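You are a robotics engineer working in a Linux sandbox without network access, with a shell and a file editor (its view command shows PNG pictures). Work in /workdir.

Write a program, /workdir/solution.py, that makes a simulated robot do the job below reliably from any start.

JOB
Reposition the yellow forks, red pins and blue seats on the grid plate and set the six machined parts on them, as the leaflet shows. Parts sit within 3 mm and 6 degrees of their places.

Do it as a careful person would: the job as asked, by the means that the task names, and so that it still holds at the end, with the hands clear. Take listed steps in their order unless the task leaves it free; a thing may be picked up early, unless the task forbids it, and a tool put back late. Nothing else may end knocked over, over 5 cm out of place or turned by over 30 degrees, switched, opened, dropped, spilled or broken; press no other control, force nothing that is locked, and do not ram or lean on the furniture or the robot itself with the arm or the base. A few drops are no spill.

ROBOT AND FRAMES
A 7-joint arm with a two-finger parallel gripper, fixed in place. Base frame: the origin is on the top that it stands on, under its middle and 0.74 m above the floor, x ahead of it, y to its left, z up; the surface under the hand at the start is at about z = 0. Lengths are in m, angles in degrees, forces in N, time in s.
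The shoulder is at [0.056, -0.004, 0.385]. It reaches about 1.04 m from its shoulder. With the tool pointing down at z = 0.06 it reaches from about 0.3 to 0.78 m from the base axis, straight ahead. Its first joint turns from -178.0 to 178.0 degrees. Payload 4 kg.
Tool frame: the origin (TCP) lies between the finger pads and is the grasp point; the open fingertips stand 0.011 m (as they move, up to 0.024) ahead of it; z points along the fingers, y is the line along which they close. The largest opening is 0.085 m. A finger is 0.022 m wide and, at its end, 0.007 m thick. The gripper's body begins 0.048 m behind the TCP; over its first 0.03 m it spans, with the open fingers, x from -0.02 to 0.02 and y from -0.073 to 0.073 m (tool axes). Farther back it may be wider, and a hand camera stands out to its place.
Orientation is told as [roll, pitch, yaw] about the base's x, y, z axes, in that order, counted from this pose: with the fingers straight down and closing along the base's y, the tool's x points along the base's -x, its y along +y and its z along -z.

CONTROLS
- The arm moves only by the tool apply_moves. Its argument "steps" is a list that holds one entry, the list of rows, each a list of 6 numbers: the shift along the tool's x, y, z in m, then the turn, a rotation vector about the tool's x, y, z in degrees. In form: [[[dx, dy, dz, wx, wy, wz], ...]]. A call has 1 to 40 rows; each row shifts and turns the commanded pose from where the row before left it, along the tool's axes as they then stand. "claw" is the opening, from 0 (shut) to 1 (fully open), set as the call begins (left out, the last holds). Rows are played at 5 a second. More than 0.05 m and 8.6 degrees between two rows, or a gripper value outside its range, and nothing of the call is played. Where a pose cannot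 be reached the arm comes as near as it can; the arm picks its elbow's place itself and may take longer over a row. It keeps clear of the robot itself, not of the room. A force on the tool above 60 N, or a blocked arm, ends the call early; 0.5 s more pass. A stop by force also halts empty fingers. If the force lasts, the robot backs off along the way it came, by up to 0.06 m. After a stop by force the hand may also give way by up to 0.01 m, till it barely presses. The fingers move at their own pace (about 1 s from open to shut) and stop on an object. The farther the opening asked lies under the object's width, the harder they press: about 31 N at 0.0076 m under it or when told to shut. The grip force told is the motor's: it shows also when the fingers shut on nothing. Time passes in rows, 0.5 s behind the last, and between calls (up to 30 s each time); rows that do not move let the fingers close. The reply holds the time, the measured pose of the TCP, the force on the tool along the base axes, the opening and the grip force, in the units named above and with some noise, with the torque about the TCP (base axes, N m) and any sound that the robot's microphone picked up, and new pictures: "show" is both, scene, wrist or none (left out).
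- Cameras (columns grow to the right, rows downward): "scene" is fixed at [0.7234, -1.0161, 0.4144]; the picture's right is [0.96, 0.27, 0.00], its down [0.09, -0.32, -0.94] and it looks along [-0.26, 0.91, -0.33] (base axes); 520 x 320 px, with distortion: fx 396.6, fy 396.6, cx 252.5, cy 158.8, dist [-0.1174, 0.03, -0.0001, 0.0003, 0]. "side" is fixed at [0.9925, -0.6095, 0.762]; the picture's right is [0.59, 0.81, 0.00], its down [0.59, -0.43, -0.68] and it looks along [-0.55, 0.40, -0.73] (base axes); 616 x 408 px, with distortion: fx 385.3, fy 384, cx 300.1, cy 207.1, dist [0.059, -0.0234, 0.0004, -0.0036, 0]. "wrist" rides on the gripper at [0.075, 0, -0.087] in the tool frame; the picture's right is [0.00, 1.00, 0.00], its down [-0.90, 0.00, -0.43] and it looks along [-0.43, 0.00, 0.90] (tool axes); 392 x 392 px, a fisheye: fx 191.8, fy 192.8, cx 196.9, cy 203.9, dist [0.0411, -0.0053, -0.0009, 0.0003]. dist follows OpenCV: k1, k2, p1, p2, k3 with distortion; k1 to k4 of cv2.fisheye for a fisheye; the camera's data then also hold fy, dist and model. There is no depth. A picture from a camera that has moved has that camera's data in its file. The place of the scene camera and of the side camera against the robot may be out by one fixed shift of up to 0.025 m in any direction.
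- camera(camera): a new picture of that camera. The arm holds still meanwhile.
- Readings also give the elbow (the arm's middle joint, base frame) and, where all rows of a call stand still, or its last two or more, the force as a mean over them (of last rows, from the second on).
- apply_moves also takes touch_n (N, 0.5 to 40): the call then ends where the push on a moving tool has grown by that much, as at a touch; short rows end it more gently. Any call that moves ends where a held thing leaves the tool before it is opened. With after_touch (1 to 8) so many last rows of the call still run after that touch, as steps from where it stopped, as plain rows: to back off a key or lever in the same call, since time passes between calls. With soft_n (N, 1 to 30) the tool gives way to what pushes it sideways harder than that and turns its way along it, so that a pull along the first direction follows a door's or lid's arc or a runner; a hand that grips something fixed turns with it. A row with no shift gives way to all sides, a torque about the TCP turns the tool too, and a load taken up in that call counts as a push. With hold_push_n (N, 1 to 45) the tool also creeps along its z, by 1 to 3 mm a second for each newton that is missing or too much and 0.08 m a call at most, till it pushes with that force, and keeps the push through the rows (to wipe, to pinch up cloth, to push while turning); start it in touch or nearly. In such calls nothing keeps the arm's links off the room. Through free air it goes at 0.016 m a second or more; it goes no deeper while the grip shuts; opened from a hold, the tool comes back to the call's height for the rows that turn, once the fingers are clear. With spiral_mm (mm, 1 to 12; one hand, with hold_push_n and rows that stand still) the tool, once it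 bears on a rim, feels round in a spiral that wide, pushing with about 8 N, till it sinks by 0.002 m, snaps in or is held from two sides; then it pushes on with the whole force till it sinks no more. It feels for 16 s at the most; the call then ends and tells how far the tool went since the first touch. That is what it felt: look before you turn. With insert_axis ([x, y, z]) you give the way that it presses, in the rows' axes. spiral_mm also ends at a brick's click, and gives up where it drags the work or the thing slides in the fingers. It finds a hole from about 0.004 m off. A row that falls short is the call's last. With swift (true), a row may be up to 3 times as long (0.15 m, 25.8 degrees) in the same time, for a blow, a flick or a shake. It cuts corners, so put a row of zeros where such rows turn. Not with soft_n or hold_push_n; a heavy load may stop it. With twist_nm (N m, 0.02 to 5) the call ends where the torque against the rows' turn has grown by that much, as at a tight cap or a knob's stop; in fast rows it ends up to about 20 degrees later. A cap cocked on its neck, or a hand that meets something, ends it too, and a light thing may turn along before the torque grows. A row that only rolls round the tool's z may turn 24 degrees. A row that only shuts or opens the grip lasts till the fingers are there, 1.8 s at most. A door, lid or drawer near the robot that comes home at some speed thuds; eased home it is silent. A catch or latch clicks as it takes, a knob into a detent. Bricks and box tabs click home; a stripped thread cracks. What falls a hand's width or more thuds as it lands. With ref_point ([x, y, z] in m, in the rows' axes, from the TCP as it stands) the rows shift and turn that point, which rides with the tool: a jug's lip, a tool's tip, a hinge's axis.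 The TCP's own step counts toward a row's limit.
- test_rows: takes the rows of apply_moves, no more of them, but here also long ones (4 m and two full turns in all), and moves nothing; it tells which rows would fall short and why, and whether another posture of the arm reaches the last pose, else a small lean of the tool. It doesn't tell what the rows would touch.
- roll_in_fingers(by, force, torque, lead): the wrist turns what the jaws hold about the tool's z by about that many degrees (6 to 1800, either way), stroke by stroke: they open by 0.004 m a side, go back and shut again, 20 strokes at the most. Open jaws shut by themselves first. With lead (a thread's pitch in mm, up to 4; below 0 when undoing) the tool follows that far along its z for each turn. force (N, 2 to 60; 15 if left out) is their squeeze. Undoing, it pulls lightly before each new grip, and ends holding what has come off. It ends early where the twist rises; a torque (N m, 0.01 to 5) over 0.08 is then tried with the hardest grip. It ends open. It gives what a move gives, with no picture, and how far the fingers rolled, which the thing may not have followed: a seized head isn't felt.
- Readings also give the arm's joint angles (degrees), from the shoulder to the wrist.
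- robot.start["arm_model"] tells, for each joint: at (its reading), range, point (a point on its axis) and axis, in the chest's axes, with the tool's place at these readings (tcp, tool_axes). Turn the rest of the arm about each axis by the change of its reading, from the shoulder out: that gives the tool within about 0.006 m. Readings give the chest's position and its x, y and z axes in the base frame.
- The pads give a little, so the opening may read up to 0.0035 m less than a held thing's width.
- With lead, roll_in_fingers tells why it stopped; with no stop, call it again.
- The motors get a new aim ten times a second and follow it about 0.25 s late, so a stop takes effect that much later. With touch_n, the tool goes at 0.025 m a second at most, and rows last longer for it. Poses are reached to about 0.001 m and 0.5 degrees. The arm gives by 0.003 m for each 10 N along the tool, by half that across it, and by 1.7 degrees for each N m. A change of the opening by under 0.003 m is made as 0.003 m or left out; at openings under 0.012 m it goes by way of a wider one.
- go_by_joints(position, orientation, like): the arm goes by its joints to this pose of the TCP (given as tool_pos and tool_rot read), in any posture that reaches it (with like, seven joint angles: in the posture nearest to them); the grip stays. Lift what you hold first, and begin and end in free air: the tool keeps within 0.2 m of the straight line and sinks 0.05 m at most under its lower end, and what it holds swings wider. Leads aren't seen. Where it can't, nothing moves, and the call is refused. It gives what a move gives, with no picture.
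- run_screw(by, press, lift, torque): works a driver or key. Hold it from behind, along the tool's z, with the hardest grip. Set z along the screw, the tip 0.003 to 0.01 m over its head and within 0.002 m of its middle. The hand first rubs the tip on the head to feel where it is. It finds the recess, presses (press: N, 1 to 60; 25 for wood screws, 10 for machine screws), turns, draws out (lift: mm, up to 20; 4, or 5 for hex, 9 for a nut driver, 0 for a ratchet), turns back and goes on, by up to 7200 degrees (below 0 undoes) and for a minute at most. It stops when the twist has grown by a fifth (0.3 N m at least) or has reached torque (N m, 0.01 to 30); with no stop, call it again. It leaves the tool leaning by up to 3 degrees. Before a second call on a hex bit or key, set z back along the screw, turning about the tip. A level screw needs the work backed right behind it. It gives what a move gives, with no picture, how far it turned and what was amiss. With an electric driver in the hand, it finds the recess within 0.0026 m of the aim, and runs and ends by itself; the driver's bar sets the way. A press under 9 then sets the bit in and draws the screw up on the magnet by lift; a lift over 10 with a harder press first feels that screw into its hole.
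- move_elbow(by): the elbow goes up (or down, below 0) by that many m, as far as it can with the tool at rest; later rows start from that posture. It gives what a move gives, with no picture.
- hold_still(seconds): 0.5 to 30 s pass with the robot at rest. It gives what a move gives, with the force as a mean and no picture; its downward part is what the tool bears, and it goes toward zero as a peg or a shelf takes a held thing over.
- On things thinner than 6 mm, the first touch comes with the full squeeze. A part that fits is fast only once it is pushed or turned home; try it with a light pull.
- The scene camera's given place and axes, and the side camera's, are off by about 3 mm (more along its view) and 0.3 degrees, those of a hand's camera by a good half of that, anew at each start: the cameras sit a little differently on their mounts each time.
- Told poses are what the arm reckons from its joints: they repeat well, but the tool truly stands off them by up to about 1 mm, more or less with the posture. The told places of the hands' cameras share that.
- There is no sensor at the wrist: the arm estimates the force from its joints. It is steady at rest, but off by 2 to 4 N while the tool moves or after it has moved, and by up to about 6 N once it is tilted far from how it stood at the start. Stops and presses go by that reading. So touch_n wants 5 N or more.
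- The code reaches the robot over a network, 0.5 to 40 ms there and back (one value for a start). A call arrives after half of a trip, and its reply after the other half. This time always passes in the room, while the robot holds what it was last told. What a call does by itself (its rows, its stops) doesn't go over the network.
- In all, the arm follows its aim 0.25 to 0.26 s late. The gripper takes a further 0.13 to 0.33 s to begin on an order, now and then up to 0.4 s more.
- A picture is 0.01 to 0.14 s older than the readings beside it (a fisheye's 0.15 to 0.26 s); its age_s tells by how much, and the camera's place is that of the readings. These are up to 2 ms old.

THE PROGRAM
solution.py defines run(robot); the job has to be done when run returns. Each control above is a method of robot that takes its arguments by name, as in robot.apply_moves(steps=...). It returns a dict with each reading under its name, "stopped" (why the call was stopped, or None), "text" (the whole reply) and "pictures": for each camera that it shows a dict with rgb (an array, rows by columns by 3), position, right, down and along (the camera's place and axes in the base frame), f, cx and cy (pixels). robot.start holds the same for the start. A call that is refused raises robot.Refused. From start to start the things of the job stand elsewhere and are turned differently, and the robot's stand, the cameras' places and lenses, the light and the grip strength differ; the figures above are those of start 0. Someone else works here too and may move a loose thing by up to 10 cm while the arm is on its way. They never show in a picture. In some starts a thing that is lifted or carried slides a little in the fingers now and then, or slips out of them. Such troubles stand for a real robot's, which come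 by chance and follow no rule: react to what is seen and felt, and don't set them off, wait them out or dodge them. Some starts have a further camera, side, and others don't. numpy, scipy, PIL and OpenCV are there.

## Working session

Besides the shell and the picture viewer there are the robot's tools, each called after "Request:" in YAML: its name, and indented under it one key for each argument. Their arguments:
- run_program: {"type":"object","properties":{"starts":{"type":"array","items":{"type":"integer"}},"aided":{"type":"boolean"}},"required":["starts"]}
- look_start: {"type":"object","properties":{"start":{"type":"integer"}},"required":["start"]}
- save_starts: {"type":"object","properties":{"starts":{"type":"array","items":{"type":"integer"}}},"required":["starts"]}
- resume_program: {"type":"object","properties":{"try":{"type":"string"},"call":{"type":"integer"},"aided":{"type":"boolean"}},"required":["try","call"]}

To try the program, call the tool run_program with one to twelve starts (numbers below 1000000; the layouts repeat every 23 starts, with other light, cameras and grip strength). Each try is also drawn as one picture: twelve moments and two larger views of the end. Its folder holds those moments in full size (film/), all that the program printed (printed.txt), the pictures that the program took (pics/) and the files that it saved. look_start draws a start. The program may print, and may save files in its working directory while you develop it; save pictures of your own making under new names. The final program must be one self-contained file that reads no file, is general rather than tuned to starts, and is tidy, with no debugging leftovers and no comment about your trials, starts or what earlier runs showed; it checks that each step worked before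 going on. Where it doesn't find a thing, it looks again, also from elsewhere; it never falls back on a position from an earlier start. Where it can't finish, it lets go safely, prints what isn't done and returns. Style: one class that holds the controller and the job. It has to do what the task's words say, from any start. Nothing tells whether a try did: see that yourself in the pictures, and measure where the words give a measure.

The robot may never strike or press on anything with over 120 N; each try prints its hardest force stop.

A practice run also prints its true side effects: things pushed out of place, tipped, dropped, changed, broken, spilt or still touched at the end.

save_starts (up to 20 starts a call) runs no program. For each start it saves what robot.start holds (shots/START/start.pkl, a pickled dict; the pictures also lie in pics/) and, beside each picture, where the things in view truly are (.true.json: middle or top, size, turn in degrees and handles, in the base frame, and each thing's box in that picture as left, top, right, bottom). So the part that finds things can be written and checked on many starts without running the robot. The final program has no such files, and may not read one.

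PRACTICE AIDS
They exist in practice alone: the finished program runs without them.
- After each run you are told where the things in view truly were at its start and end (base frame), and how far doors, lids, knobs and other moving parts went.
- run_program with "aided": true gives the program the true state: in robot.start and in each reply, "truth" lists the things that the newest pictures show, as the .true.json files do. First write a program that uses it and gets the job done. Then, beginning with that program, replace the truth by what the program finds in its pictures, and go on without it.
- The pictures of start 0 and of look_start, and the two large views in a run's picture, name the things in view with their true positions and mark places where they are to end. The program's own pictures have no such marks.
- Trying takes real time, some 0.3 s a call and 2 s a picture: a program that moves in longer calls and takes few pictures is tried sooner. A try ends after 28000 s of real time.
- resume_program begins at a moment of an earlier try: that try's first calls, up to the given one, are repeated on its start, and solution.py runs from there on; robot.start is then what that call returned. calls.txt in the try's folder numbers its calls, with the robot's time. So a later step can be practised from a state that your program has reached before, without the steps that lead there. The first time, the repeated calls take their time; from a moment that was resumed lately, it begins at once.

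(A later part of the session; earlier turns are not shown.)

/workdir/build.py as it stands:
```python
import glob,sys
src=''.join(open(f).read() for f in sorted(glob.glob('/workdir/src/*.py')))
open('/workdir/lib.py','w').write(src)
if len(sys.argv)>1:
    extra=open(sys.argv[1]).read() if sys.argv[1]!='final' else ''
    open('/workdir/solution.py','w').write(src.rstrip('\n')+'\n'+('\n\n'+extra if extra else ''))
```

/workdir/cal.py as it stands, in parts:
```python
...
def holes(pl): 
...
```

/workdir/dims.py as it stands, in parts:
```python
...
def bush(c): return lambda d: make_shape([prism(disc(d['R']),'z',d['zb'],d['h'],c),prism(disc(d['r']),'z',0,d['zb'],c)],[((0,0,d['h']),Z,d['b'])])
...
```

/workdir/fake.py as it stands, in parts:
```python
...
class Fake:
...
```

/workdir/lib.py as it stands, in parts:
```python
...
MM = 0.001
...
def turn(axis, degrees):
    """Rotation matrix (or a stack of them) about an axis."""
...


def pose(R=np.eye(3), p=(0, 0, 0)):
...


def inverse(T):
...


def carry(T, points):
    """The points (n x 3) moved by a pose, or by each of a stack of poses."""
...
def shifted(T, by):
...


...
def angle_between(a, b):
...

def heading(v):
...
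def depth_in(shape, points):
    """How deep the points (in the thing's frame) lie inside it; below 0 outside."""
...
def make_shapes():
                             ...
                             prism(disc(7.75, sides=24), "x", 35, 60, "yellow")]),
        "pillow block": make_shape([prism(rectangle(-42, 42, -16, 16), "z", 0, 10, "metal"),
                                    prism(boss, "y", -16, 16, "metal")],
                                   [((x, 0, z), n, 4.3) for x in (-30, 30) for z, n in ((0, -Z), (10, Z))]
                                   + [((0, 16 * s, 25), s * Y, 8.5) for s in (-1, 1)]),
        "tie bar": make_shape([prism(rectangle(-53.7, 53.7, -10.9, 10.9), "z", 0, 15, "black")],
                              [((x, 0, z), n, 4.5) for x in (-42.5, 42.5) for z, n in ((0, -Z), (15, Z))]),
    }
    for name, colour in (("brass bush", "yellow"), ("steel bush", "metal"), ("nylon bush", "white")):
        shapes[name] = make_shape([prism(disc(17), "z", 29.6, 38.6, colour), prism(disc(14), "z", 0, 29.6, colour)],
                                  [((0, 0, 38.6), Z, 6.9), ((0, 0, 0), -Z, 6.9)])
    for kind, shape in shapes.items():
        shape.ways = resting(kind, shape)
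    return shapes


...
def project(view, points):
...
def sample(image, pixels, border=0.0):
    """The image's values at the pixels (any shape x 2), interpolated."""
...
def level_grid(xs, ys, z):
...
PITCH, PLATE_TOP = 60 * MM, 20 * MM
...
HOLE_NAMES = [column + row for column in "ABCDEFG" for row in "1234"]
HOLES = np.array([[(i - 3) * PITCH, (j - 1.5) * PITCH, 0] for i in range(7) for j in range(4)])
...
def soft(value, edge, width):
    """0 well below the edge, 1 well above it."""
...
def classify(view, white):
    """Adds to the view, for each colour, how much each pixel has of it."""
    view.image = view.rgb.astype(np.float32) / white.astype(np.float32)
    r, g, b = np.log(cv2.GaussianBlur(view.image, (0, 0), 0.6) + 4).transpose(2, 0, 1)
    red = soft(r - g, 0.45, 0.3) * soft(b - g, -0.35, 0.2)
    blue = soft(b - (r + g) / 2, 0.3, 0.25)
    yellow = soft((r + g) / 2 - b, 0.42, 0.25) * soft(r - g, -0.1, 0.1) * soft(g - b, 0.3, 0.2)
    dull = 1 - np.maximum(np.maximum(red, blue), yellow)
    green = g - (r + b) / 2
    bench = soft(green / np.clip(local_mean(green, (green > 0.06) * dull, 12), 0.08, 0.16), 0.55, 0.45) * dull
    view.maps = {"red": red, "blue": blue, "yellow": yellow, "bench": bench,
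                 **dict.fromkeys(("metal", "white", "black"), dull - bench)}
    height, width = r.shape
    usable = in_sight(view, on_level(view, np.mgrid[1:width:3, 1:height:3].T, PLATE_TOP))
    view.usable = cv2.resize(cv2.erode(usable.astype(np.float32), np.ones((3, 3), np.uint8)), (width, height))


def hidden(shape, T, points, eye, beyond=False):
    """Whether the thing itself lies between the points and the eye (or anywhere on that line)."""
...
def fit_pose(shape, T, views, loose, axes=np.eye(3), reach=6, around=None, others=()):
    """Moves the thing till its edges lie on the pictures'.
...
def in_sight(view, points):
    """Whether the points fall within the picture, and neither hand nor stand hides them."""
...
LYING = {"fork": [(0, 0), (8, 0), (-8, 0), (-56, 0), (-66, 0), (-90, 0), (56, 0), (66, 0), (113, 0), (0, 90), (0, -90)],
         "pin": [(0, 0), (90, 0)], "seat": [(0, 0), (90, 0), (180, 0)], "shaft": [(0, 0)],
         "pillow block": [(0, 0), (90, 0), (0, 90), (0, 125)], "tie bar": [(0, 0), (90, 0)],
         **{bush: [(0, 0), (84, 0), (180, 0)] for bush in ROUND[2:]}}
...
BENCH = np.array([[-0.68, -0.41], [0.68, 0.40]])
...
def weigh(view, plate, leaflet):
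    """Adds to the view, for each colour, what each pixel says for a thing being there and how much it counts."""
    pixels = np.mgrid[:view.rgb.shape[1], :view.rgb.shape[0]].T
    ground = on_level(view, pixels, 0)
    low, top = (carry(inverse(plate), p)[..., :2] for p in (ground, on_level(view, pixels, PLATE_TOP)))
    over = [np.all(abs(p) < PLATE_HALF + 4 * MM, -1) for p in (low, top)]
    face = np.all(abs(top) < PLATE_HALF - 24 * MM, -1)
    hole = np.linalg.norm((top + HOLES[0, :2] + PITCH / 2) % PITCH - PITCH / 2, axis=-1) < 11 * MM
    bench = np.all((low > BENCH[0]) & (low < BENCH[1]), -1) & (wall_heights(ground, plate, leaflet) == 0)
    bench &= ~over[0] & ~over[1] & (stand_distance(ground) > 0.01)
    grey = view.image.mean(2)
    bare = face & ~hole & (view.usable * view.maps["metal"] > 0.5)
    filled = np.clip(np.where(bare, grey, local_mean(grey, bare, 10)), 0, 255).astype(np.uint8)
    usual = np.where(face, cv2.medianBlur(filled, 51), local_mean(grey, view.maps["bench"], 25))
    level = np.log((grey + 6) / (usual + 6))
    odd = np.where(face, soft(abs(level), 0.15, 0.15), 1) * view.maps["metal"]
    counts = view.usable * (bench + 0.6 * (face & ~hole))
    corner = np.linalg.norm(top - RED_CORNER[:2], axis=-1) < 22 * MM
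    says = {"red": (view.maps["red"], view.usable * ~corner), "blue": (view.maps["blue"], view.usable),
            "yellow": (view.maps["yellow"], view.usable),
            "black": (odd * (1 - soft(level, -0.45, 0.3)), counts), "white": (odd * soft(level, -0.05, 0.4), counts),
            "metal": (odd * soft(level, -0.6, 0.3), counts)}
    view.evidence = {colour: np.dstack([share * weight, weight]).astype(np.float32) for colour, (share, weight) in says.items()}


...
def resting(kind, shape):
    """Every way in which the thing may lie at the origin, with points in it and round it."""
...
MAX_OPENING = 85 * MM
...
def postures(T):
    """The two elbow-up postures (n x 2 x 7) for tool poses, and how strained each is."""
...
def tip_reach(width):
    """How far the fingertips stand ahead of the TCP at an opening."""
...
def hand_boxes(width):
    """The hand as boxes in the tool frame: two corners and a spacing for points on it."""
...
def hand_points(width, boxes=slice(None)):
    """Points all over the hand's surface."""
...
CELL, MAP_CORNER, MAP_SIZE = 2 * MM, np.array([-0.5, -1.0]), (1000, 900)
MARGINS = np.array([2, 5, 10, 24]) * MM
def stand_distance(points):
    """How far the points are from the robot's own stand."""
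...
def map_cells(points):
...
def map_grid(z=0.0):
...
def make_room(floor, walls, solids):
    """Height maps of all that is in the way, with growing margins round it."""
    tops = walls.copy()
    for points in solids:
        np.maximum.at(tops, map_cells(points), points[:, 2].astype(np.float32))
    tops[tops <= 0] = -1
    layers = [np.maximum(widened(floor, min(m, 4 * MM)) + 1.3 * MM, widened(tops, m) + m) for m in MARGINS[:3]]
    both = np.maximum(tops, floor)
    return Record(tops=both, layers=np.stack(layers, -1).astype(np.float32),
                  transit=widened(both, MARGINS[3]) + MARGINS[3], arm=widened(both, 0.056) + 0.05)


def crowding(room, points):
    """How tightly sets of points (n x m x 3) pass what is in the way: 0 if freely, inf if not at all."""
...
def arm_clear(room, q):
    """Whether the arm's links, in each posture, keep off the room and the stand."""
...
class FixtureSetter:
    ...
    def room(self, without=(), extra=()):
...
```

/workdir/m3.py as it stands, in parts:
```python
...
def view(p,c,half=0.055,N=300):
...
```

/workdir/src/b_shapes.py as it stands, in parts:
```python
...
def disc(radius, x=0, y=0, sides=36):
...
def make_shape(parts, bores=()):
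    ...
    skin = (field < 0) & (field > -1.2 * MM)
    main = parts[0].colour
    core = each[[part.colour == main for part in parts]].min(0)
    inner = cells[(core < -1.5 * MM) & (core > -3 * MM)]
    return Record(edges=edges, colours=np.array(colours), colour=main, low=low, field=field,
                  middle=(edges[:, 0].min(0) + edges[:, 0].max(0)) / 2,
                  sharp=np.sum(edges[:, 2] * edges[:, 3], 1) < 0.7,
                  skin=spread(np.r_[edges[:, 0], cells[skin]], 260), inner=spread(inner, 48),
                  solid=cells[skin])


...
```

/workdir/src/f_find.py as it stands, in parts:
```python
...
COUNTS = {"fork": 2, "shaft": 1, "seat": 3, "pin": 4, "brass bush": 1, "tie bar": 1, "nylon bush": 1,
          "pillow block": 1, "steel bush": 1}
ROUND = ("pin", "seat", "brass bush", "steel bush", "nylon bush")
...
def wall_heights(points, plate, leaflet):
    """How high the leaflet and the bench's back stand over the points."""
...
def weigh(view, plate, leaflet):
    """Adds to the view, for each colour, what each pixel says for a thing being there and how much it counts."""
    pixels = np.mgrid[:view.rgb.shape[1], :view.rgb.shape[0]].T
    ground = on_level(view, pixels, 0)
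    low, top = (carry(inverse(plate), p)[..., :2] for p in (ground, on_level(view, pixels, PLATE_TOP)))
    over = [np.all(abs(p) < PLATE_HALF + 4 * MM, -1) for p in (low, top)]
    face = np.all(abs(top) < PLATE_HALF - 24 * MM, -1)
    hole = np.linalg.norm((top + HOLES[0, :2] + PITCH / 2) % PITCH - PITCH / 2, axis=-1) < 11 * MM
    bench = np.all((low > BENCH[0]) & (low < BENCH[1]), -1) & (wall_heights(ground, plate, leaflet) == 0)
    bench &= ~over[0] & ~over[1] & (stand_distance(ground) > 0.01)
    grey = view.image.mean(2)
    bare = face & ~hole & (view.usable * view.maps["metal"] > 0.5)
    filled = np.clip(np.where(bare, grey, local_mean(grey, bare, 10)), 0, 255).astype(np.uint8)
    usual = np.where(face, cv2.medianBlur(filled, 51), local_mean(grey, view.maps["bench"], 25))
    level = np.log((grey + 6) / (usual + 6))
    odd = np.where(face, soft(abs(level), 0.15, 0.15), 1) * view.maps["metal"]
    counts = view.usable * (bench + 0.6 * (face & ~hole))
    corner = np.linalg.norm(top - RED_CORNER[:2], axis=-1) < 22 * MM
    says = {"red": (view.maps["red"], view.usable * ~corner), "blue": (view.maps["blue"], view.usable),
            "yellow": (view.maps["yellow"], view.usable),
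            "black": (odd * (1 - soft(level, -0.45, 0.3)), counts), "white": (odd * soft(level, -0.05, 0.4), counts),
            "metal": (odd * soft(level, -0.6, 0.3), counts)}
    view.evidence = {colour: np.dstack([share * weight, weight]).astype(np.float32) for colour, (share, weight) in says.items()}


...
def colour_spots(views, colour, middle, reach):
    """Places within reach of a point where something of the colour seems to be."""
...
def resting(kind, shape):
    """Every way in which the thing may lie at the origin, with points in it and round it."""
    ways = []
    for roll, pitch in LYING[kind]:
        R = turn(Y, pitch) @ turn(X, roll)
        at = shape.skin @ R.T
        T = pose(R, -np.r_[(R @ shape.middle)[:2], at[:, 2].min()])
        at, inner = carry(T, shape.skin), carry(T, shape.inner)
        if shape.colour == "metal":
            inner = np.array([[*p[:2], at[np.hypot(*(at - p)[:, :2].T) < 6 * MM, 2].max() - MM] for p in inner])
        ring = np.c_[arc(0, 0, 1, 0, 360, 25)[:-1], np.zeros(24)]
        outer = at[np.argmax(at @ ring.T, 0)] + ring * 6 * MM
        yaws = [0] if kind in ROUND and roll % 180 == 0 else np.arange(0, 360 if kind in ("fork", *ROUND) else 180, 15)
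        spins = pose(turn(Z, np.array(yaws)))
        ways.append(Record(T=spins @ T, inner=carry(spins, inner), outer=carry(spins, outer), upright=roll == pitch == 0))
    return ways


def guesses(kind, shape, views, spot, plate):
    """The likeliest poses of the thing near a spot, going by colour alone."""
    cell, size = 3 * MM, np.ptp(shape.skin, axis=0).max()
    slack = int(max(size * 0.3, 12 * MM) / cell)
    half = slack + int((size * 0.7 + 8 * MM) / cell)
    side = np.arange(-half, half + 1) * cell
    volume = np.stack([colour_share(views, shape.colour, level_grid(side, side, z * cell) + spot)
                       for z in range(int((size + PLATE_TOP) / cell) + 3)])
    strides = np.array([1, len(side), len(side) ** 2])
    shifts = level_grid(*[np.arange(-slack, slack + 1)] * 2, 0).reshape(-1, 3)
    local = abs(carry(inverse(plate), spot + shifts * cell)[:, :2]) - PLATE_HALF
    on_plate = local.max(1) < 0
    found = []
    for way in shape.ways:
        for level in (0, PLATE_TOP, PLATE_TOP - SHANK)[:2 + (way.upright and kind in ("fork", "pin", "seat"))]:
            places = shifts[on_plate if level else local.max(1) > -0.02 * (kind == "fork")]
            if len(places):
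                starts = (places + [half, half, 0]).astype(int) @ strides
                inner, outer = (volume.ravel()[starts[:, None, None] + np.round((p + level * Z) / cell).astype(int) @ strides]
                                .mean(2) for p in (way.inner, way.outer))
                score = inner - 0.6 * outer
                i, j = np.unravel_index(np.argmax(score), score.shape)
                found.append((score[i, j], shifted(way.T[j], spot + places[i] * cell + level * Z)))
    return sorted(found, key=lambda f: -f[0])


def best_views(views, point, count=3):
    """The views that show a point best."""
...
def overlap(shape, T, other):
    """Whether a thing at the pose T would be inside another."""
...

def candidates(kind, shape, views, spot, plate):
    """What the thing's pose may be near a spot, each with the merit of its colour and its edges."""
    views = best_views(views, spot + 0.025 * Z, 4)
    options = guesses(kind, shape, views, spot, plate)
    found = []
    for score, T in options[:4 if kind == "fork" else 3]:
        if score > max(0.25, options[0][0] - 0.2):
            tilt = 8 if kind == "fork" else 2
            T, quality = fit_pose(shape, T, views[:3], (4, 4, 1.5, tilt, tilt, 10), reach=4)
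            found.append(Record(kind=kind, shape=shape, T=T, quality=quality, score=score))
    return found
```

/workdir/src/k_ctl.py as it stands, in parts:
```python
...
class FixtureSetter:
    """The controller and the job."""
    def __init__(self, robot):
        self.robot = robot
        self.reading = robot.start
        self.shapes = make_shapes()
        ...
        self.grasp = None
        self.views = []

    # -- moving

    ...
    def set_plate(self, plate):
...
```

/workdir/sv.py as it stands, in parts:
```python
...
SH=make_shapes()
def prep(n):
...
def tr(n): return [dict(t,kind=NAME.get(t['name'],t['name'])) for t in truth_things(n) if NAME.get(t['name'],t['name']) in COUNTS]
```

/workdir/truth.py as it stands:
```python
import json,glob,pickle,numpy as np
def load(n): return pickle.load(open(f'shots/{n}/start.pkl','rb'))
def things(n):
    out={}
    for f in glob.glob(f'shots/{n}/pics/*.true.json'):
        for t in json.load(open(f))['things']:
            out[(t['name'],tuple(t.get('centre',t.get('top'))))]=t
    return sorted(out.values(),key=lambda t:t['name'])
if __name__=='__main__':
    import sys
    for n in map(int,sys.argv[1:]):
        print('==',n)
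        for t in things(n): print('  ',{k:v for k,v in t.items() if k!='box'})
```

```bash
cd /workdir && python3 - <<'E'
s=open('/workdir/src/f_find.py').read()
i=s.index('def candidates(')
s=s[:i]+'''def turned_round(shape, T):
    """The pose of a lying pin or seat with its ends the other way round."""
    middle = carry(T, shape.inner.mean(0) * Z)
    return pose(p=middle) @ pose(turn(Z, 180)) @ pose(p=-middle) @ T


def looks_right(kind, shape, T, views):
    """What the details say for a pose: bare steel ends, and the white or mirroring wall of a bush."""
    if kind in ("nylon bush", "steel bush"):
        wall = np.concatenate([np.c_[disc(14), np.full(36, z)] for z in (10, 18)]) * MM
        points, says = carry(T, wall), lambda v: soft(v.maps["metal"] + v.level, 0.2, 0.5) - 0.5
    else:
        points, says = carry(T, shape.bare), lambda v: v.maps["metal"] - v.maps[shape.colour]
    values = [sample(says(v).astype(np.float32), project(v, points[~hidden(shape, T, points, v.T[:3, 3])])) for v in views]
    return (-0.5 if kind == "steel bush" else 0.5) * np.sum(np.concatenate(values)) / (sum(map(len, values)) + 5)


def fitted(kind, shape, T, views, reach=4, others=()):
    """The thing as it lies near the pose T, with the merit of its edges and details."""
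    tilt = 8 if kind == "fork" else 1
    T, quality = fit_pose(shape, T, views, (5, 5, 1, tilt, tilt, 10), reach=reach, others=others)
    return Record(kind=kind, shape=shape, T=T, quality=quality, merit=quality + looks_right(kind, shape, T, views))


def candidates(kind, shape, views, spot, plate):
    """What the thing's pose may be near a spot."""
    views = best_views(views, spot + 0.025 * Z, 4)
    options = guesses(kind, shape, views, spot, plate) if views else []
    found = []
    for score, T in options[:4 if kind == "fork" else 2]:
        if score > max(0.25, options[0][0] - 0.15):
            either_way = kind in ("pin", "seat") and abs(T[2, 2]) < 0.5
            for start in [T, turned_round(shape, T)][:1 + either_way]:
                found.append(fitted(kind, shape, start, views[:3]))
                found[-1].merit += score
    return found


def recognise(shapes, wanted, known, views, plate, leaflet, middle, reach):
    """Finds the wanted things (a list of kinds) within reach of a point, apart from the known ones."""
    found = []
    for kinds in (("pin", "seat", "fork"), ("shaft",), ("brass bush",), ("tie bar", "pillow block"), ROUND[3:]):
        options = []
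        for kind in set(kinds) & set(wanted):
            for spot in colour_spots(views, shapes[kind].colour, middle, reach):
                taken = any(np.hypot(*(carry(t.T, t.shape.inner) - spot)[:, :2].T).min() < 12 * MM for t in known + found)
                if not taken and wall_heights(spot, plate, leaflet) < 0.02:
                    options += candidates(kind, shapes[kind], views, spot, plate)
        for option in sorted(options, key=lambda o: -o.merit):
            if option.quality > 0.3 and option.merit > 0.8 and sum(t.kind == option.kind for t in found) < wanted.count(option.kind) \\
                    and not any(overlap(option.shape, option.T, t) for t in known + found):
                found.append(option)
    return found


'''
s=s.replace('''    level = np.log((grey + 6) / (usual + 6))
''','''    level = view.level = np.log((grey + 6) / (usual + 6))
''')
s=s.replace('''        ways.append(Record(T=spins @ T, inner=carry(spins, inner), outer=carry(spins, outer), upright=roll == pitch == 0))''','''        usual = roll == pitch == 0 or kind == "fork" and pitch == 0 or kind in ("pin", "seat") and roll == 90
        ways.append(Record(T=spins @ T, inner=carry(spins, inner), outer=carry(spins, outer),
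                           upright=roll == pitch == 0, odd=0 if usual else 0.12))''')
s=s.replace("score = inner - 0.6 * outer\n","score = inner - 0.6 * outer - way.odd\n")
open('/workdir/src/f_find.py','w').write(s)
s=open('/workdir/src/b_shapes.py').read()
s=s.replace('''                  solid=cells[skin])''','''                  bare=cells[skin & (core > 2 * MM)][::12], solid=cells[skin])''')
open('/workdir/src/b_shapes.py','w').write(s)
E
python3 build.py; cat > t3.py <<'E'
from sv import *
import time,sys
for n in map(int,sys.argv[1:]):
    pl,vs,lf=prep(n); t0=time.time()
    F=recognise(SH,[k for k,c in COUNTS.items() for _ in range(c)],[],vs,pl,lf,pl[:3,3],0.6)
    pickle.dump((pl,lf,[(f.kind,f.T) for f in F]),open(f'cache/f{n}.pkl','wb'))
    out='%d: %d found %.1fs minq %.2f minmerit %.2f'%(n,len(F),time.time()-t0,min(f.quality for f in F),min(f.merit for f in F))
    for t in tr(n):
        near=[f for f in F if f.kind==t['kind'] and np.linalg.norm(carry(f.T,f.shape.middle)-t['centre'])<0.03]
        if not near: out+='\n   MISS %s'%t; continue
        f=near[0]; e=(carry(f.T,f.shape.middle)-t['centre'])*1e3; tl=angle_between(f.T[:3,2],Z)
        if np.linalg.norm(e)>3 or abs(tl-t['tilt'])>6: out+='\n   bad %s %s tilt %d/%d err %s q %.2f m %.2f'%(f.kind,t['centre'],tl,t['tilt'],e.round(),f.quality,f.merit)
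    print(out)
E
export OMP_NUM_THREADS=1 OPENBLAS_NUM_THREADS=1; (python3 t3.py $(seq 0 2 22) > o1 2>&1 & python3 t3.py $(seq 1 2 21) >o2 2>&1; wait); cat o1 o2
```

```text
0: 15 found 7.2s minq 0.61 minmerit 1.10
2: 15 found 6.7s minq 0.46 minmerit 1.29
   bad fork [0.108, 0.407, 0.018] tilt 90/90 err [ 1. -0.  4.] q 0.46 m 1.40
4: 15 found 6.7s minq 0.59 minmerit 1.31
6: 15 found 6.6s minq 0.45 minmerit 1.05
   bad steel bush [0.928, 0.052, 0.02] tilt 0/0 err [ 3.  1. -2.] q 0.47 m 1.42
8: 15 found 6.1s minq 0.61 minmerit 1.13
10: 15 found 6.9s minq 0.45 minmerit 1.24
12: 15 found 7.2s minq 0.47 minmerit 1.13
14: 15 found 7.3s minq 0.47 minmerit 0.99
   bad tie bar [0.886, 0.101, 0.008] tilt 0/0 err [-14.  -5.  -1.] q 0.47 m 0.99
   bad pillow block [0.905, 0.307, 0.022] tilt 2/0 err [ 2.  2. -2.] q 0.61 m 1.34
16: 15 found 7.3s minq 0.57 minmerit 1.24
18: 15 found 5.7s minq 0.47 minmerit 1.02
20: 15 found 5.8s minq 0.46 minmerit 1.09
22: 15 found 6.0s minq 0.42 minmerit 1.39
1: 15 found 7.0s minq 0.64 minmerit 1.34
3: 15 found 7.5s minq 0.41 minmerit 1.10
5: 15 found 5.9s minq 0.44 minmerit 1.21
7: 15 found 6.5s minq 0.52 minmerit 1.36
9: 15 found 6.5s minq 0.42 minmerit 1.28
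   bad fork [0.98, 0.1, 0.018] tilt 117/90 err [-2. -1. -7.] q 0.42 m 1.28
11: 15 found 7.3s minq 0.59 minmerit 1.01
   MISS {'name': 'nylon bush', 'centre': [0.221, 0.329, 0.02], 'size': [0.034, 0.034, 0.039], 'yaw': 145.0, 'tilt': 0, 'foot_top_z': [0.0, 0.039], 'box': [310, 239, 333, 270], 'kind': 'nylon bush'}
   MISS {'name': 'steel bush', 'centre': [0.253, 0.12, 0.02], 'size': [0.034, 0.034, 0.039], 'yaw': 161.0, 'tilt': 0, 'foot_top_z': [0.0, 0.039], 'box': [382, 209, 401, 234], 'kind': 'steel bush'}
13: 15 found 7.8s minq 0.59 minmerit 1.37
15: 15 found 7.7s minq 0.56 minmerit 1.26
17: 15 found 6.9s minq 0.44 minmerit 0.98
   bad seat [0.221, 0.472, 0.018] tilt 89/0 err [-1.  9.  1.] q 0.44 m 0.98
   bad pin [0.537, 0.472, 0.012] tilt 90/90 err [ 1. -4. -1.] q 0.53 m 1.65
19: 15 found 6.5s minq 0.52 minmerit 1.30
21: 15 found 6.1s minq 0.59 minmerit 1.30
```

```bash
cd /workdir && python3 - <<'E'
s=open('/workdir/src/f_find.py').read()
i=s.index('def looks_right('); j=s.index('def fitted(')
s=s[:i]+'''def seen_on(shape, T, points, views, value):
    """The mean, over the views, of value(view) at those of the thing's points that show."""
    points = carry(T, points)
    values = np.concatenate([sample(value(v).astype(np.float32), project(v, points))
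                             [in_sight(v, points) & ~hidden(shape, T, points, v.T[:3, 3])] for v in views])
    return values.sum() / (len(values) + 5)


def looks_right(kind, shape, T, views):
    """What the details say for a pose: bare steel ends, and a bush being white or mirroring."""
    if kind not in ("nylon bush", "steel bush"):
        return 0.5 * seen_on(shape, T, shape.bare, views, lambda v: v.maps["metal"] - v.maps[shape.colour])
    wall, ends = (np.concatenate([np.c_[disc(r), np.full(36, z)] for z in heights]) * MM
                  for r, heights in ((14, (10, 18)), (11, (0, 38.6))))
    white = (seen_on(shape, T, wall, views, lambda v: soft(v.maps["metal"] + v.level, 0.2, 0.8) - 0.5)
             + seen_on(shape, T, ends, views, lambda v: soft(v.level, 0.35, 0.3) - 0.5))
    return white * (0.4 if kind == "nylon bush" else -0.4)


'''+s[j:]
s=s.replace('''"black": (odd * (1 - soft(level, -0.45, 0.3)), counts), "white": (odd * soft(level, -0.05, 0.4), counts),
            "metal"''','''"black": (odd * (1 - soft(level, -0.35, 0.3)), counts), "metal"''')
open('/workdir/src/f_find.py','w').write(s)
s=open('/workdir/src/e_fit.py').read()
s=s.replace('''    view.maps = {"red": red, "blue": blue, "yellow": yellow, "bench": bench,
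                 **dict.fromkeys(("metal", "white", "black"), dull - bench)}''','''    view.maps = {"red": red, "blue": blue, "yellow": yellow, "bench": bench, "metal": dull - bench, "black": dull - bench}''')
open('/workdir/src/e_fit.py','w').write(s)
s=open('/workdir/src/b_shapes.py').read()
s=s.replace('("nylon bush", "white")','("nylon bush", "metal")')
s=s.replace('''        shape.ways = resting(kind, shape)
''','''        shape.ways, shape.grips = resting(kind, shape), make_grips(kind, shape)
''')
open('/workdir/src/b_shapes.py','w').write(s)
E
cat > src/h_plan.py <<'E'
# ---------------------------------------------------------------- choosing grips
# Faces to grip (mm): closing direction, width, middle, and half the contact's
# size along one direction in the pads' plane and across it.

FACES = {"fork": [(s * X, 68, (0, 17.2, 47), Z, 21, 6.5) for s in (1, -1)]
         + [(s * Y, 13.7, (0, 17.2, 44), Z, 8, 30) for s in (1, -1)],
         "pin": [(Y, 23.7, (0, 0, 20.6), Z, 7.4, 0)],
         "seat": [(Y, 37.8, (0, 0, 24), Z, 11, 0)],
         "shaft": [(Y, 27.7, (0, 0, 0), X, 34, 0), (Z, 24, (0, 0, 0), X, 34, 6.5)],
         "pillow block": [(Y, 32, (0, 0, 26), Z, 17, 18), (X, 38, (0, 0, 25), Z, 10, 15)],
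         "tie bar": [(Y, 21.8, (0, 0, 7.5), X, 34, 7), (Z, 15, (0, 0, 0 + 7.5), X, 34, 10)],
         **dict.fromkeys(ROUND[2:], [(Y, 34, (0, 0, 34.1), Z, 4.4, 0)])}
BACK_OFF, ROOM_TO_OPEN, REGRIP_COST = 55 * MM, 10 * MM, 3.0


def make_grips(kind, shape):
    """All sound grips on the thing: the tool's pose in its frame, the width, and a cost."""
    holds, widths, costs = [], [], []
    for closing, width, middle, along, long, wide in FACES[kind]:
        width, middle = width * MM, np.array(middle) * MM
        patch = level_grid(np.linspace(-long, long, 21), np.linspace(-wide, wide, 9), 0).reshape(-1, 3) * MM
        patch = middle + patch @ [along, np.cross(closing, along), closing]
        R = turn(closing, np.arange(0, 360, 7.5)) @ np.stack([np.cross(closing, along), closing, along], 1)
        tip = tip_reach(width)
        offsets = np.array([[x, 0, z - tip / MM] for x in (-6, -3, 0, 3, 6) for z in (-4, 0, 4, 6, 8, 11, 15, 20)]) * MM
        hold = pose(R[:, None], middle + offsets @ R.transpose(0, 2, 1)).reshape(-1, 4, 4)
        at = carry(inverse(hold), patch)
        inside = np.minimum(11 * MM - abs(at[..., 0]), np.minimum(tip - at[..., 2], at[..., 2] - tip + 36 * MM))
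        share = soft(inside, MM, 2 * MM) + 1e-9
        centre = np.einsum("gn,gnk->gk", share, at) / share.sum(1, keepdims=True)
        firm = np.average(np.linalg.norm(at - centre[:, None], axis=2), 1, share) * (share.sum(1) > 8)
        margin = np.minimum(14 * MM - abs(centre[:, 0]), tip - centre[:, 2])
        lever = np.linalg.norm((carry(inverse(hold), shape.inner.mean(0)) - centre)[:, ::2], axis=1)
        cost = 3 * (1 - firm / firm.max()) + 1.5 * np.clip(1 - margin / (12 * MM), 0, 1) + lever / 0.05
        sound = np.nonzero((firm > 0.55 * firm.max()) & (margin > 3 * MM))[0]
        sound = sound[touch(shape, hold[sound], swept_hand(width + ROOM_TO_OPEN)) < -2.5 * MM]
        holds.append(hold[sound]), widths.append(np.full(len(sound), width)), costs.append(cost[sound])
    return Record(hold=np.concatenate(holds), width=np.concatenate(widths), cost=np.concatenate(costs))


def swept_hand(width):
    """Points on the inner side of the open hand, at its place and on the way there."""
    points = hand_points(width, slice(8))
    points = points[(abs(points[:, 1]) < width / 2 + 8 * MM) & (points[:, 2] > -55 * MM)]
    return np.concatenate([points, points[points[:, 2] > 0] - 0.03 * Z])


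def touch(shape, tools, points):
    """How deep the hand's points reach into the thing, for tool poses in its frame."""
    return depth_in(shape, carry(tools, points)).max(1, initial=-1)


def symmetries(kind):
    """The turns that leave the thing looking the same."""
    if kind in ROUND:
        return pose(turn(Z, np.arange(0, 360, 15)))
    if kind == "fork":
        return np.eye(4)[None]
    rolls = pose(turn(X, np.arange(0, 360, 60) if kind == "shaft" else np.zeros(1)))
    if kind == "tie bar":
        rolls = np.array([np.eye(4), pose(turn(X, 180), 15 * MM * Z)])
    return np.concatenate([rolls, pose(turn(Z, 180)) @ rolls])


def make_station(thing, T, room, bans=(), loose=False):
    """A pose of the thing, with a first estimate of what each grip costs there.

    A loose thing may be gripped askew, since the closing fingers turn it.
    """
    grips, same = thing.shape.grips, symmetries(thing.kind)
    if thing.kind in ROUND and abs(T[2, 2]) < 0.5:
        same = pose(turn(Z, np.degrees(np.arctan2(T[2, 1], T[2, 0])))) @ same
    skews = (0, -12, 12, -24, 24) if loose and thing.kind not in ROUND else (0,)
    middle = pose(p=carry(T, thing.shape.middle))
    poses = np.concatenate([middle @ pose(turn(Z, skew)) @ inverse(middle) @ T @ same for skew in skews])
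    askew = np.repeat(np.abs(skews), len(same))
    corners = np.array([list(itertools.product(*zip(low, high))) for low, high, _ in hand_boxes(grips.width.max())])
    rows = np.einsum("ek,gkj->gej", poses[:, 2], grips.hold)
    lowest = (rows[..., :3] @ corners[8:].reshape(-1, 3).T).min(2) + rows[..., 3]
    tips = rows[..., 3] + rows[..., 2] * tip_reach(grips.width)[:, None] - 11 * MM * abs(rows[..., 0]) \
        - (grips.width[:, None] + ROOM_TO_OPEN) / 2 * abs(rows[..., 1])
    floor = room.floor[map_cells(middle[:3, 3])] * (middle[2, 3] > PLATE_TOP) * (thing.kind != "fork")
    g, e = np.nonzero((np.minimum(lowest - 5 * MM, tips) > floor + MM) & (rows[..., 2] < -0.2))
    tools = poses[e] @ grips.hold[g]
    ends = (tools, tools @ pose(p=-BACK_OFF * Z), shifted(tools, 0.04 * Z))
    strain = np.max([postures(end)[1] for end in ends], 0).min(1)
    lean = angle_between(tools[:, :3, 2], -Z)
    cost = np.full(rows.shape[:2], np.inf)
    cost[g, e] = strain + (lean / 50) ** 2 + 2 * tools[:, 2, 1] ** 2 + askew[e] / 8
    for ban in bans:
        near = np.linalg.norm(tools[:, :3, 3] - ban[:3, 3], axis=1) < 0.03
        near &= np.einsum("nij,ij->n", tools[:, :3, :3], ban[:3, :3]) > 2.93
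        cost[g[near], e[near]] = np.inf
    return Record(T=T, poses=poses, askew=askew, room=room, cost=cost, best=cost.min(1), checked=~np.isfinite(cost))


def opening_for(width, askew):
    return min(width + ROOM_TO_OPEN + askew * 0.8 * MM, MAX_OPENING)


def check_grips(thing, station, g, e):
    """Adds to the costs of some grips what it takes to get the hand there and away."""
    grips = thing.shape.grips
    for width, askew in set(zip(grips.width[g], station.askew[e])):
        some = (grips.width[g] == width) & (station.askew[e] == askew)
        tools, opening = station.poses[e[some]] @ grips.hold[g[some]], opening_for(width, askew)
        hand = np.r_[hand_points(opening), hand_points(width, slice(0, 5, 4))]
        cost = crowding(station.room, carry(tools, hand))
        for back in (0.5, 1):
            free = np.isfinite(cost)
            cost[free] = np.maximum(cost[free], crowding(station.room, carry(tools[free], hand - back * BACK_OFF * Z)))
        free = np.nonzero(np.isfinite(cost))[0]
        q, strain = postures(tools[free])
        clear = (arm_clear(station.room, q) & np.isfinite(strain)).any(1)
        if askew:
            clear &= touch(thing.shape, inverse(station.T) @ tools[free], swept_hand(opening)) < -2 * MM
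            turned = carry(station.poses[e[some][free]], thing.shape.skin)
            clear &= (station.room.tops[map_cells(turned)] < turned[..., 2] + 2 * MM).all(1)
        cost[free[~clear]] = np.inf
        station.cost[g[some], e[some]] += cost
    station.checked[g, e] = True
    station.best[g] = station.cost[g].min(1)


def cheapest_way(thing, start, stops, ends, patience=150):
    """The best series of moves from the start, by at most two stops, to one of the ends.

    Gives its cost and its legs (station, grip, station), or (inf, None).
    """
    grips = thing.shape.grips
    stations = [start, *stops, *ends]
    first_end = 1 + len(stops)

    def leg_costs(k):
        usable = np.nonzero(np.isfinite(stations[k].best))[0]
        return np.min(np.array([s.best[usable] for s in stations]) + (stations[k].best + grips.cost)[usable], 1, initial=np.inf)

    legs = np.array([leg_costs(k) for k in range(len(stations))])
    for _ in range(patience):
        ways = [((0, k), legs[0, k]) for k in range(first_end, len(stations))]
        if stops:
            last = legs[:first_end, first_end:].argmin(1) + first_end
            rest = legs[np.arange(first_end), last][1:] + REGRIP_COST
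            k = np.argmin(legs[0, 1:first_end] + rest)
            ways.append(((0, k + 1, last[k + 1]), legs[0, k + 1] + rest[k]))
            both = legs[0, 1:first_end, None] + REGRIP_COST + legs[1:first_end, 1:first_end] + rest
            j, k = np.unravel_index(np.argmin(both), both.shape)
            ways.append(((0, j + 1, k + 1, last[k + 1]), both[j, k]))
        way, total = min(ways, key=lambda w: w[1])
        if not np.isfinite(total):
            break
        plan, changed = [], set()
        for a, b in zip(way, way[1:]):
            both = stations[a].best + stations[b].best + grips.cost
            g = np.argmin(both)
            plan.append((stations[a], g, stations[b]))
            for k in (a, b):
                s = stations[k]
                if not s.checked[g, np.argmin(s.cost[g])]:
                    usable = np.nonzero(np.isfinite(both))[0]
                    usable = usable[np.isfinite(s.best[usable])]
                    whole = np.where(s.checked[usable], np.inf, s.cost[usable] + (both[usable] - s.best[usable])[:, None])
                    top = np.argsort(whole, axis=None)[:min(120, np.isfinite(whole).sum())]
                    check_grips(thing, s, usable[top // whole.shape[1]], top % whole.shape[1])
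                    changed.add(k)
        if not changed:
            return total, plan
        for k in changed:
            legs[k] = legs[:, k] = leg_costs(k)
    return np.inf, None


E
python3 - <<'E'
s=open('/workdir/src/g_arm.py').read()
s=s.replace("return Record(tops=both,","return Record(floor=floor, tops=both,")
open('/workdir/src/g_arm.py','w').write(s)
s=open('/workdir/src/h_plan.py').read()
s=s.replace("0 + 7.5","7.5")
open('/workdir/src/h_plan.py','w').write(s)
E
python3 build.py; export OMP_NUM_THREADS=1 OPENBLAS_NUM_THREADS=1; python3 - <<'E'
from lib import *
import time
t=time.time(); S=make_shapes(); print(time.time()-t, len(hand_points(0.03)), len(swept_hand(0.03)))
for k,s in S.items(): print(k,len(s.grips.cost),s.grips.cost.min().round(2),s.grips.cost.max().round(2),{round(w*1e3):int((s.grips.width==w).sum()) for w in set(s.grips.width)})
E
(python3 t3.py $(seq 0 2 22) > o1 2>&1 & python3 t3.py $(seq 1 2 21) >o2 2>&1; wait); cat o1 o2 | grep -B1 -E "bad|MISS|Err"
```

```text
2.839805841445923 1072 356
fork 3412 0.19 2.68 {68: 2050, 14: 1362}
pin 1440 0.0 2.02 {24: 1440}
seat 1416 0.01 2.22 {38: 1416}
shaft 2342 0.18 2.45 {28: 846, 24: 1496}
pillow block 2454 0.07 2.69 {32: 1910, 38: 544}
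tie bar 3344 0.05 2.42 {22: 1656, 15: 1688}
brass bush 1440 0.26 1.67 {34: 1440}
steel bush 1440 0.26 1.67 {34: 1440}
nylon bush 1440 0.26 1.67 {34: 1440}
2: 15 found 7.4s minq 0.46 minmerit 1.29
   bad fork [0.108, 0.407, 0.018] tilt 90/90 err [ 1. -0.  4.] q 0.46 m 1.40
--
6: 15 found 6.2s minq 0.45 minmerit 1.27
   bad steel bush [0.928, 0.052, 0.02] tilt 0/0 err [ 3.  1. -2.] q 0.47 m 1.52
--
14: 15 found 6.6s minq 0.53 minmerit 1.01
   bad pillow block [0.905, 0.307, 0.022] tilt 2/0 err [ 2.  2. -2.] q 0.61 m 1.34
--
9: 15 found 7.9s minq 0.42 minmerit 1.28
   bad fork [0.98, 0.1, 0.018] tilt 117/90 err [-2. -1. -7.] q 0.42 m 1.28
--
17: 15 found 6.3s minq 0.44 minmerit 0.98
   bad seat [0.221, 0.472, 0.018] tilt 89/0 err [-1.  9.  1.] q 0.44 m 0.98
   bad pin [0.537, 0.472, 0.012] tilt 90/90 err [ 1. -4. -1.] q 0.53 m 1.65
```

```bash
cd /workdir && cat >> src/h_plan.py <<'E'
# ---------------------------------------------------------------- the leaflet's steps
# Each place: what goes there, between which holes, its heading on the plate,
# the height of its origin over the plate and how far it slides home (mm).

STEPS = [[("fork", "A3 A4", -90, -13, 13), ("fork", "C3 C4", 90, -13, 13)],
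         [("pin", hole, 0, -13, 13) for hole in ("A1", "B1", "C1", "D2")],
         [("seat", hole, 0, -12.7, 13) for hole in ("E4", "F3", "G4")],
         [("pillow block", "A1 B1", 0, 15.2, 19)], [("tie bar", "C1 D2", 45, 15.2, 19)],
         [("shaft", "A3 C4", 0, 45.8, 24)],
         [("brass bush", "E4", 0, 11, 12)], [("steel bush", "F3", 0, 11, 12)], [("nylon bush", "G4", 0, 11, 12)]]
PEGGED = ("fork", "pin", "seat")
STABLE = {"fork": [(-90, 0), (113, 0)], "pin": [(90, 0)], "seat": [(90, 0)], "shaft": [(0, 0)], "tie bar": [(0, 0)],
          "pillow block": [(0, 0), (90, 0)], **dict.fromkeys(ROUND[2:], [(0, 0), (84, 0)])}


def make_place(kind, holes, yaw, height, depth):
    middle = np.mean([HOLES[HOLE_NAMES.index(name)] for name in holes.split()], 0)
    return Record(kind=kind, holes=holes.split(), on_plate=pose(turn(Z, yaw), middle + height * MM * Z), depth=depth * MM)


def hole_places(kind):
    """Every place in the plate's holes that a fork, a pin or a seat could take."""
    if kind != "fork":
        return [make_place(kind, name, 0, -13, 13) for name in HOLE_NAMES] * (kind in PEGGED)
    return [make_place(kind, f"{a} {b}", heading(q - p) + flip, -13, 13)
            for (a, p), (b, q) in itertools.combinations(zip(HOLE_NAMES, HOLES), 2)
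            if np.linalg.norm(q - p) < 1.01 * PITCH for flip in (0, 180)]


def free_spots(room, plate, count):
    """Roomy places on the bench that the hand reaches well."""
    grid = map_grid()[::4, ::4]
    local = carry(inverse(plate), grid)[..., :2]
    free = (room.tops[::4, ::4] <= 0) & np.all((local > BENCH[0] + 0.03) & (local < BENCH[1]), -1)
    gap = cv2.distanceTransform((free & (stand_distance(grid + 0.07 * Z) > 0.05)).astype(np.uint8), cv2.DIST_L2, 5) * 4 * CELL
    merit = np.minimum(gap, 0.13) - 0.35 * abs(np.linalg.norm(grid, axis=-1) - 0.5) - (gap < 0.075)
    spots = []
    while len(spots) < count and merit.max() > -0.5:
        spots.append(grid[np.unravel_index(np.argmax(merit), merit.shape)])
        merit -= np.linalg.norm(grid - spots[-1], axis=-1) < 0.14
    return spots


E
cat > src/l_job.py <<'E'
    # -- planning

    def station(self, thing, place, room):
        T = place.T if place.on_plate is None else self.plate @ place.on_plate
        station = make_station(thing, T, room, self.bans)
        station.place = place
        return station

    def start_station(self, thing, room):
        loose = carry(thing.T, thing.shape.skin)[:, 2].min() < 3 * MM and self.floor[map_cells(carry(thing.T, thing.shape.skin))].max() == 0
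        return make_station(thing, thing.T, room, self.bans, loose)

    def bench_stations(self, thing, room, ways):
        """Places on the bench where the thing can be laid down."""
        ways = [way for lie, way in zip(LYING[thing.kind], thing.shape.ways) if lie in ways]
        return [self.station(thing, Record(on_plate=None, T=shifted(T, spot), depth=0), room)
                for spot in free_spots(room, self.plate, 3) for way in ways for T in way.T[::3]]

    def hole_stations(self, thing, room):
        """Free places in the plate where the thing can stand while the hand takes a new grip."""
        free = []
        for place in hole_places(thing.kind):
            at = carry(self.plate @ place.on_plate, thing.shape.skin)
            if room.transit[map_cells(at)].max() < PLATE_TOP + MARGINS[3] + MM:
                free.append((abs(np.linalg.norm(at.mean(0)[:2]) - 0.48), place))
        free.sort(key=lambda f: f[0])
        return [self.station(thing, place, room) for _, place in free[:30 if thing.kind == "fork" else 6]]

    def plan(self, thing, places, regrip=True, without=()):
        """The cost and the legs of the best way for a thing to one of the places."""
        room = self.room([thing, *without])
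        start, ends = self.start_station(thing, room), [self.station(thing, place, room) for place in places]
        cost, legs = cheapest_way(thing, start, [], ends)
        if regrip and cost > 2 * REGRIP_COST and np.isfinite(start.best).any():
            stops = self.hole_stations(thing, room) + self.bench_stations(thing, room, STABLE[thing.kind])
            return min((cost, legs), cheapest_way(thing, start, stops, ends), key=lambda way: way[0])
        return cost, legs

E
python3 - <<'E'
s=open('/workdir/src/k_ctl.py').read()
s=s.replace("        self.views = []\n","        self.views = []\n        self.bans = []\n")
open('/workdir/src/k_ctl.py','w').write(s)
E
python3 build.py; cat > t6.py <<'E'
from sv import *
from fake import Fake
import time,sys
def setup(n):
    pl,lf,F=pickle.load(open(f'cache/f{n}.pkl','rb'))
    import lib; lib.make_shapes=lambda:SH
    j=FixtureSetter(Fake(n)); j.set_plate(pl); j.leaflet=lf; j.walls=wall_heights(map_grid(),pl,lf)
    j.things=[Record(kind=k,shape=SH[k],T=T) for k,T in F]
    return j
def desc(st,g,thing):
    T=st.poses[np.argmin(st.cost[g])]@thing.shape.grips.hold[g]
    return '%d%s/%.1f'%(angle_between(T[:3,2],-Z),'k' if st.askew[np.argmin(st.cost[g])] else '',st.best[g])
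if __name__=='__main__':
  for n in map(int,sys.argv[1:]):
    j=setup(n); t0=time.time(); out=[]
    for step in STEPS:
        places=[make_place(*p) for p in step]; todo=[t for t in j.things if t.kind==step[0][0]]
        while places:
            ways=[(j.plan(t,places,False),t) for t in todo]
            fin=[w for w in ways if w[0][0]<6]
            if fin: (c,legs),t=max(fin,key=lambda w:w[0][0])
            else: (c,legs),t=min([(j.plan(t,places),t) for t in todo],key=lambda w:w[0][0])
            if legs is None:
                out.append('FAIL %s %s tilt %d'%(t.kind,t.T[:3,3].round(2),angle_between(t.T[:3,2],Z))); p=places[0]
            else:
                p=legs[-1][2].place
                if c>3: out.append('%s c%.1f '%(t.kind,c)+' '.join(desc(a,g,t)+'>'+desc(b,g,t) for a,g,b in legs))
            t.T=j.plate@p.on_plate; todo=[x for x in todo if x is not t]; places=[x for x in places if x is not p]
    print(n,'%.0fs'%(time.time()-t0),' | '.join(out),flush=True)
E
export OMP_NUM_THREADS=1 OPENBLAS_NUM_THREADS=1; (python3 t6.py $(seq 0 2 22) > o1 2>&1 & python3 t6.py $(seq 1 2 21) >o2 2>&1; wait); cat o1 o2
```

```text
0 7s fork c5.1 22/0.8>67/1.8 | fork c7.7 22/0.2>67/1.8 0/0.0>0/0.0 | FAIL pin [0.4  0.06 0.01] tilt 90 | FAIL tie bar [ 0.17 -0.02 -0.  ] tilt 0 | shaft c3.5 21/0.5>22/0.7
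2 7s fork c7.0 30/0.4>59/1.4 0/0.0>0/0.0 | seat c6.8 15/0.6>15/0.1 44/0.8>45/0.8 | tie bar c4.4 29k/1.9>29/0.4 | shaft c4.1 22k/1.7>22/0.2
4 8s fork c10.8 12/0.3>14/0.1 60/1.5>52/1.1 0/0.0>0/0.0 | FAIL pin [0.2  0.16 0.01] tilt 90 | seat c6.1 0/0.0>0/0.0 44/0.8>45/0.8 | FAIL shaft [0.87 0.17 0.01] tilt 0
6 10s fork c11.6 15k/3.6>75/2.3 0/0.0>0/0.0 | FAIL pin [0.64 0.04 0.01] tilt 90 | FAIL pin [0.65 0.34 0.01] tilt 89 | FAIL pin [0.48 0.02 0.01] tilt 90 | seat c6.1 0/0.0>0/0.0 44/0.8>45/0.8 | tie bar c3.9 29/1.1>30/0.4
8 8s FAIL fork [ 0.61 -0.33  0.02] tilt 90 | seat c6.1 0/0.0>0/0.0 44/0.8>45/0.8 | seat c6.8 30/0.5>30/0.4 44/0.8>45/0.8
10 8s seat c6.2 15/0.1>15/0.1 44/0.8>45/0.8 | FAIL shaft [0.88 0.13 0.01] tilt 0
12 13s fork c7.9 22/0.2>67/2.0 0/0.0>0/0.0 | FAIL pin [0.45 0.07 0.01] tilt 89 | FAIL pin [0.48 0.38 0.01] tilt 90 | FAIL pin [ 0.17  0.32 -0.  ] tilt 0 | seat c7.9 21/1.3>15/0.1 44/0.8>45/0.8 | shaft c3.1 22/0.2>22/0.7
14 8s seat c3.6 33/0.6>60/1.4 | pillow block c4.2 51/1.9>52/1.1 | tie bar c3.0 29/0.5>29/0.4 | shaft c3.1 22/0.2>22/0.7
16 7s FAIL pin [ 0.3  -0.05  0.01] tilt 89 | seat c3.0 30/0.4>60/1.4 | FAIL shaft [0.82 0.05 0.01] tilt 0
18 5s fork c4.5 22/0.2>67/1.8 | FAIL pin [ 0.67 -0.07  0.01] tilt 89 | seat c7.9 20/0.9>15/0.1 44/0.8>45/0.8 | pillow block c3.7 30/0.8>30/0.9 | tie bar c3.5 22/1.1>22/0.2
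20 9s fork c5.8 14/0.5>75/2.8 | fork c7.8 22/0.2>67/1.8 0/0.0>0/0.0 | pin c3.1 0/2.0>0/0.0 | FAIL pin [0.53 0.06 0.01] tilt 89 | seat c6.1 0/0.0>0/0.0 44/0.8>45/0.8 | FAIL shaft [0.7  0.12 0.01] tilt 0
22 10s FAIL fork [0.44 0.39 0.02] tilt 90 | FAIL pin [0.33 0.37 0.01] tilt 90 | seat c6.1 0/0.0>0/0.0 44/0.8>45/0.8 | seat c6.4 22/0.2>22/0.2 44/0.8>45/0.8 | nylon bush c3.2 37/1.6>37/1.2
1 7s FAIL pin [ 0.64 -0.3   0.01] tilt 89 | shaft c3.1 22/0.7>22/0.2
3 10s fork c11.2 22k/3.7>67/1.8 0/0.0>0/0.0 | FAIL pin [0.15 0.41 0.01] tilt 90 | FAIL pin [ 0.17  0.24 -0.  ] tilt 0 | shaft c5.4 22k/3.2>22/0.2
5 8s fork c10.8 15/0.8>15/0.1 22/0.2>67/1.8 | FAIL pin [0.38 0.13 0.01] tilt 89 | FAIL pin [0.25 0.17 0.01] tilt 89 | seat c6.1 0/0.0>0/0.0 44/0.8>45/0.8 | tie bar c3.1 29/0.4>30/0.4 | FAIL shaft [0.07 0.26 0.01] tilt 0
7 7s fork c11.9 8/2.2>7/0.0 22/0.2>67/1.8 | FAIL pin [0.36 0.16 0.01] tilt 90 | seat c6.8 16/0.2>7/0.0 44/0.8>45/0.8 | FAIL shaft [0.83 0.4  0.01] tilt 0
9 5s FAIL fork [0.95 0.08 0.02] tilt 117 | FAIL pin [0.53 0.14 0.01] tilt 90 | seat c6.9 21/0.3>15/0.1 44/0.8>45/0.8
11 9s FAIL pin [0.64 0.02 0.01] tilt 89 | FAIL pin [0.51 0.02 0.01] tilt 89 | seat c7.1 15/0.7>15/0.1 44/0.8>45/0.8 | FAIL shaft [0.72 0.32 0.01] tilt 0
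13 7s seat c7.4 21/0.9>15/0.1 45/0.8>45/0.8
15 7s fork c7.5 30/0.4>59/1.4 7/0.0>7/0.0 | seat c6.7 15/0.2>15/0.1 44/0.8>45/1.0
17 11s FAIL fork [0.54 0.11 0.02] tilt 89 | FAIL pin [0.27 0.3  0.01] tilt 90 | FAIL pin [0.54 0.49 0.01] tilt 90 | seat c6.1 0/0.0>0/0.0 44/0.8>45/0.8 | shaft c4.4 22/1.5>22/0.7
19 6s fork c4.6 22/0.2>67/1.9 | FAIL pin [ 0.63 -0.04  0.01] tilt 89 | seat c3.7 32/0.7>60/1.4 | seat c6.3 8/0.2>7/0.0 44/0.8>45/0.8
21 9s fork c9.8 37/1.6>75/2.5 0/0.0>0/0.0 | FAIL pin [0.69 0.   0.01] tilt 89 | FAIL pin [ 0.73  0.07 -0.  ] tilt 0 | seat c3.2 30/0.6>60/1.4 | seat c3.0 44/1.0>45/0.8 | seat c6.1 7/0.0>7/0.0 44/0.8>45/0.8 | pillow block c3.3 30/0.4>30/0.9 | FAIL shaft [0.9  0.01 0.01] tilt 0
```

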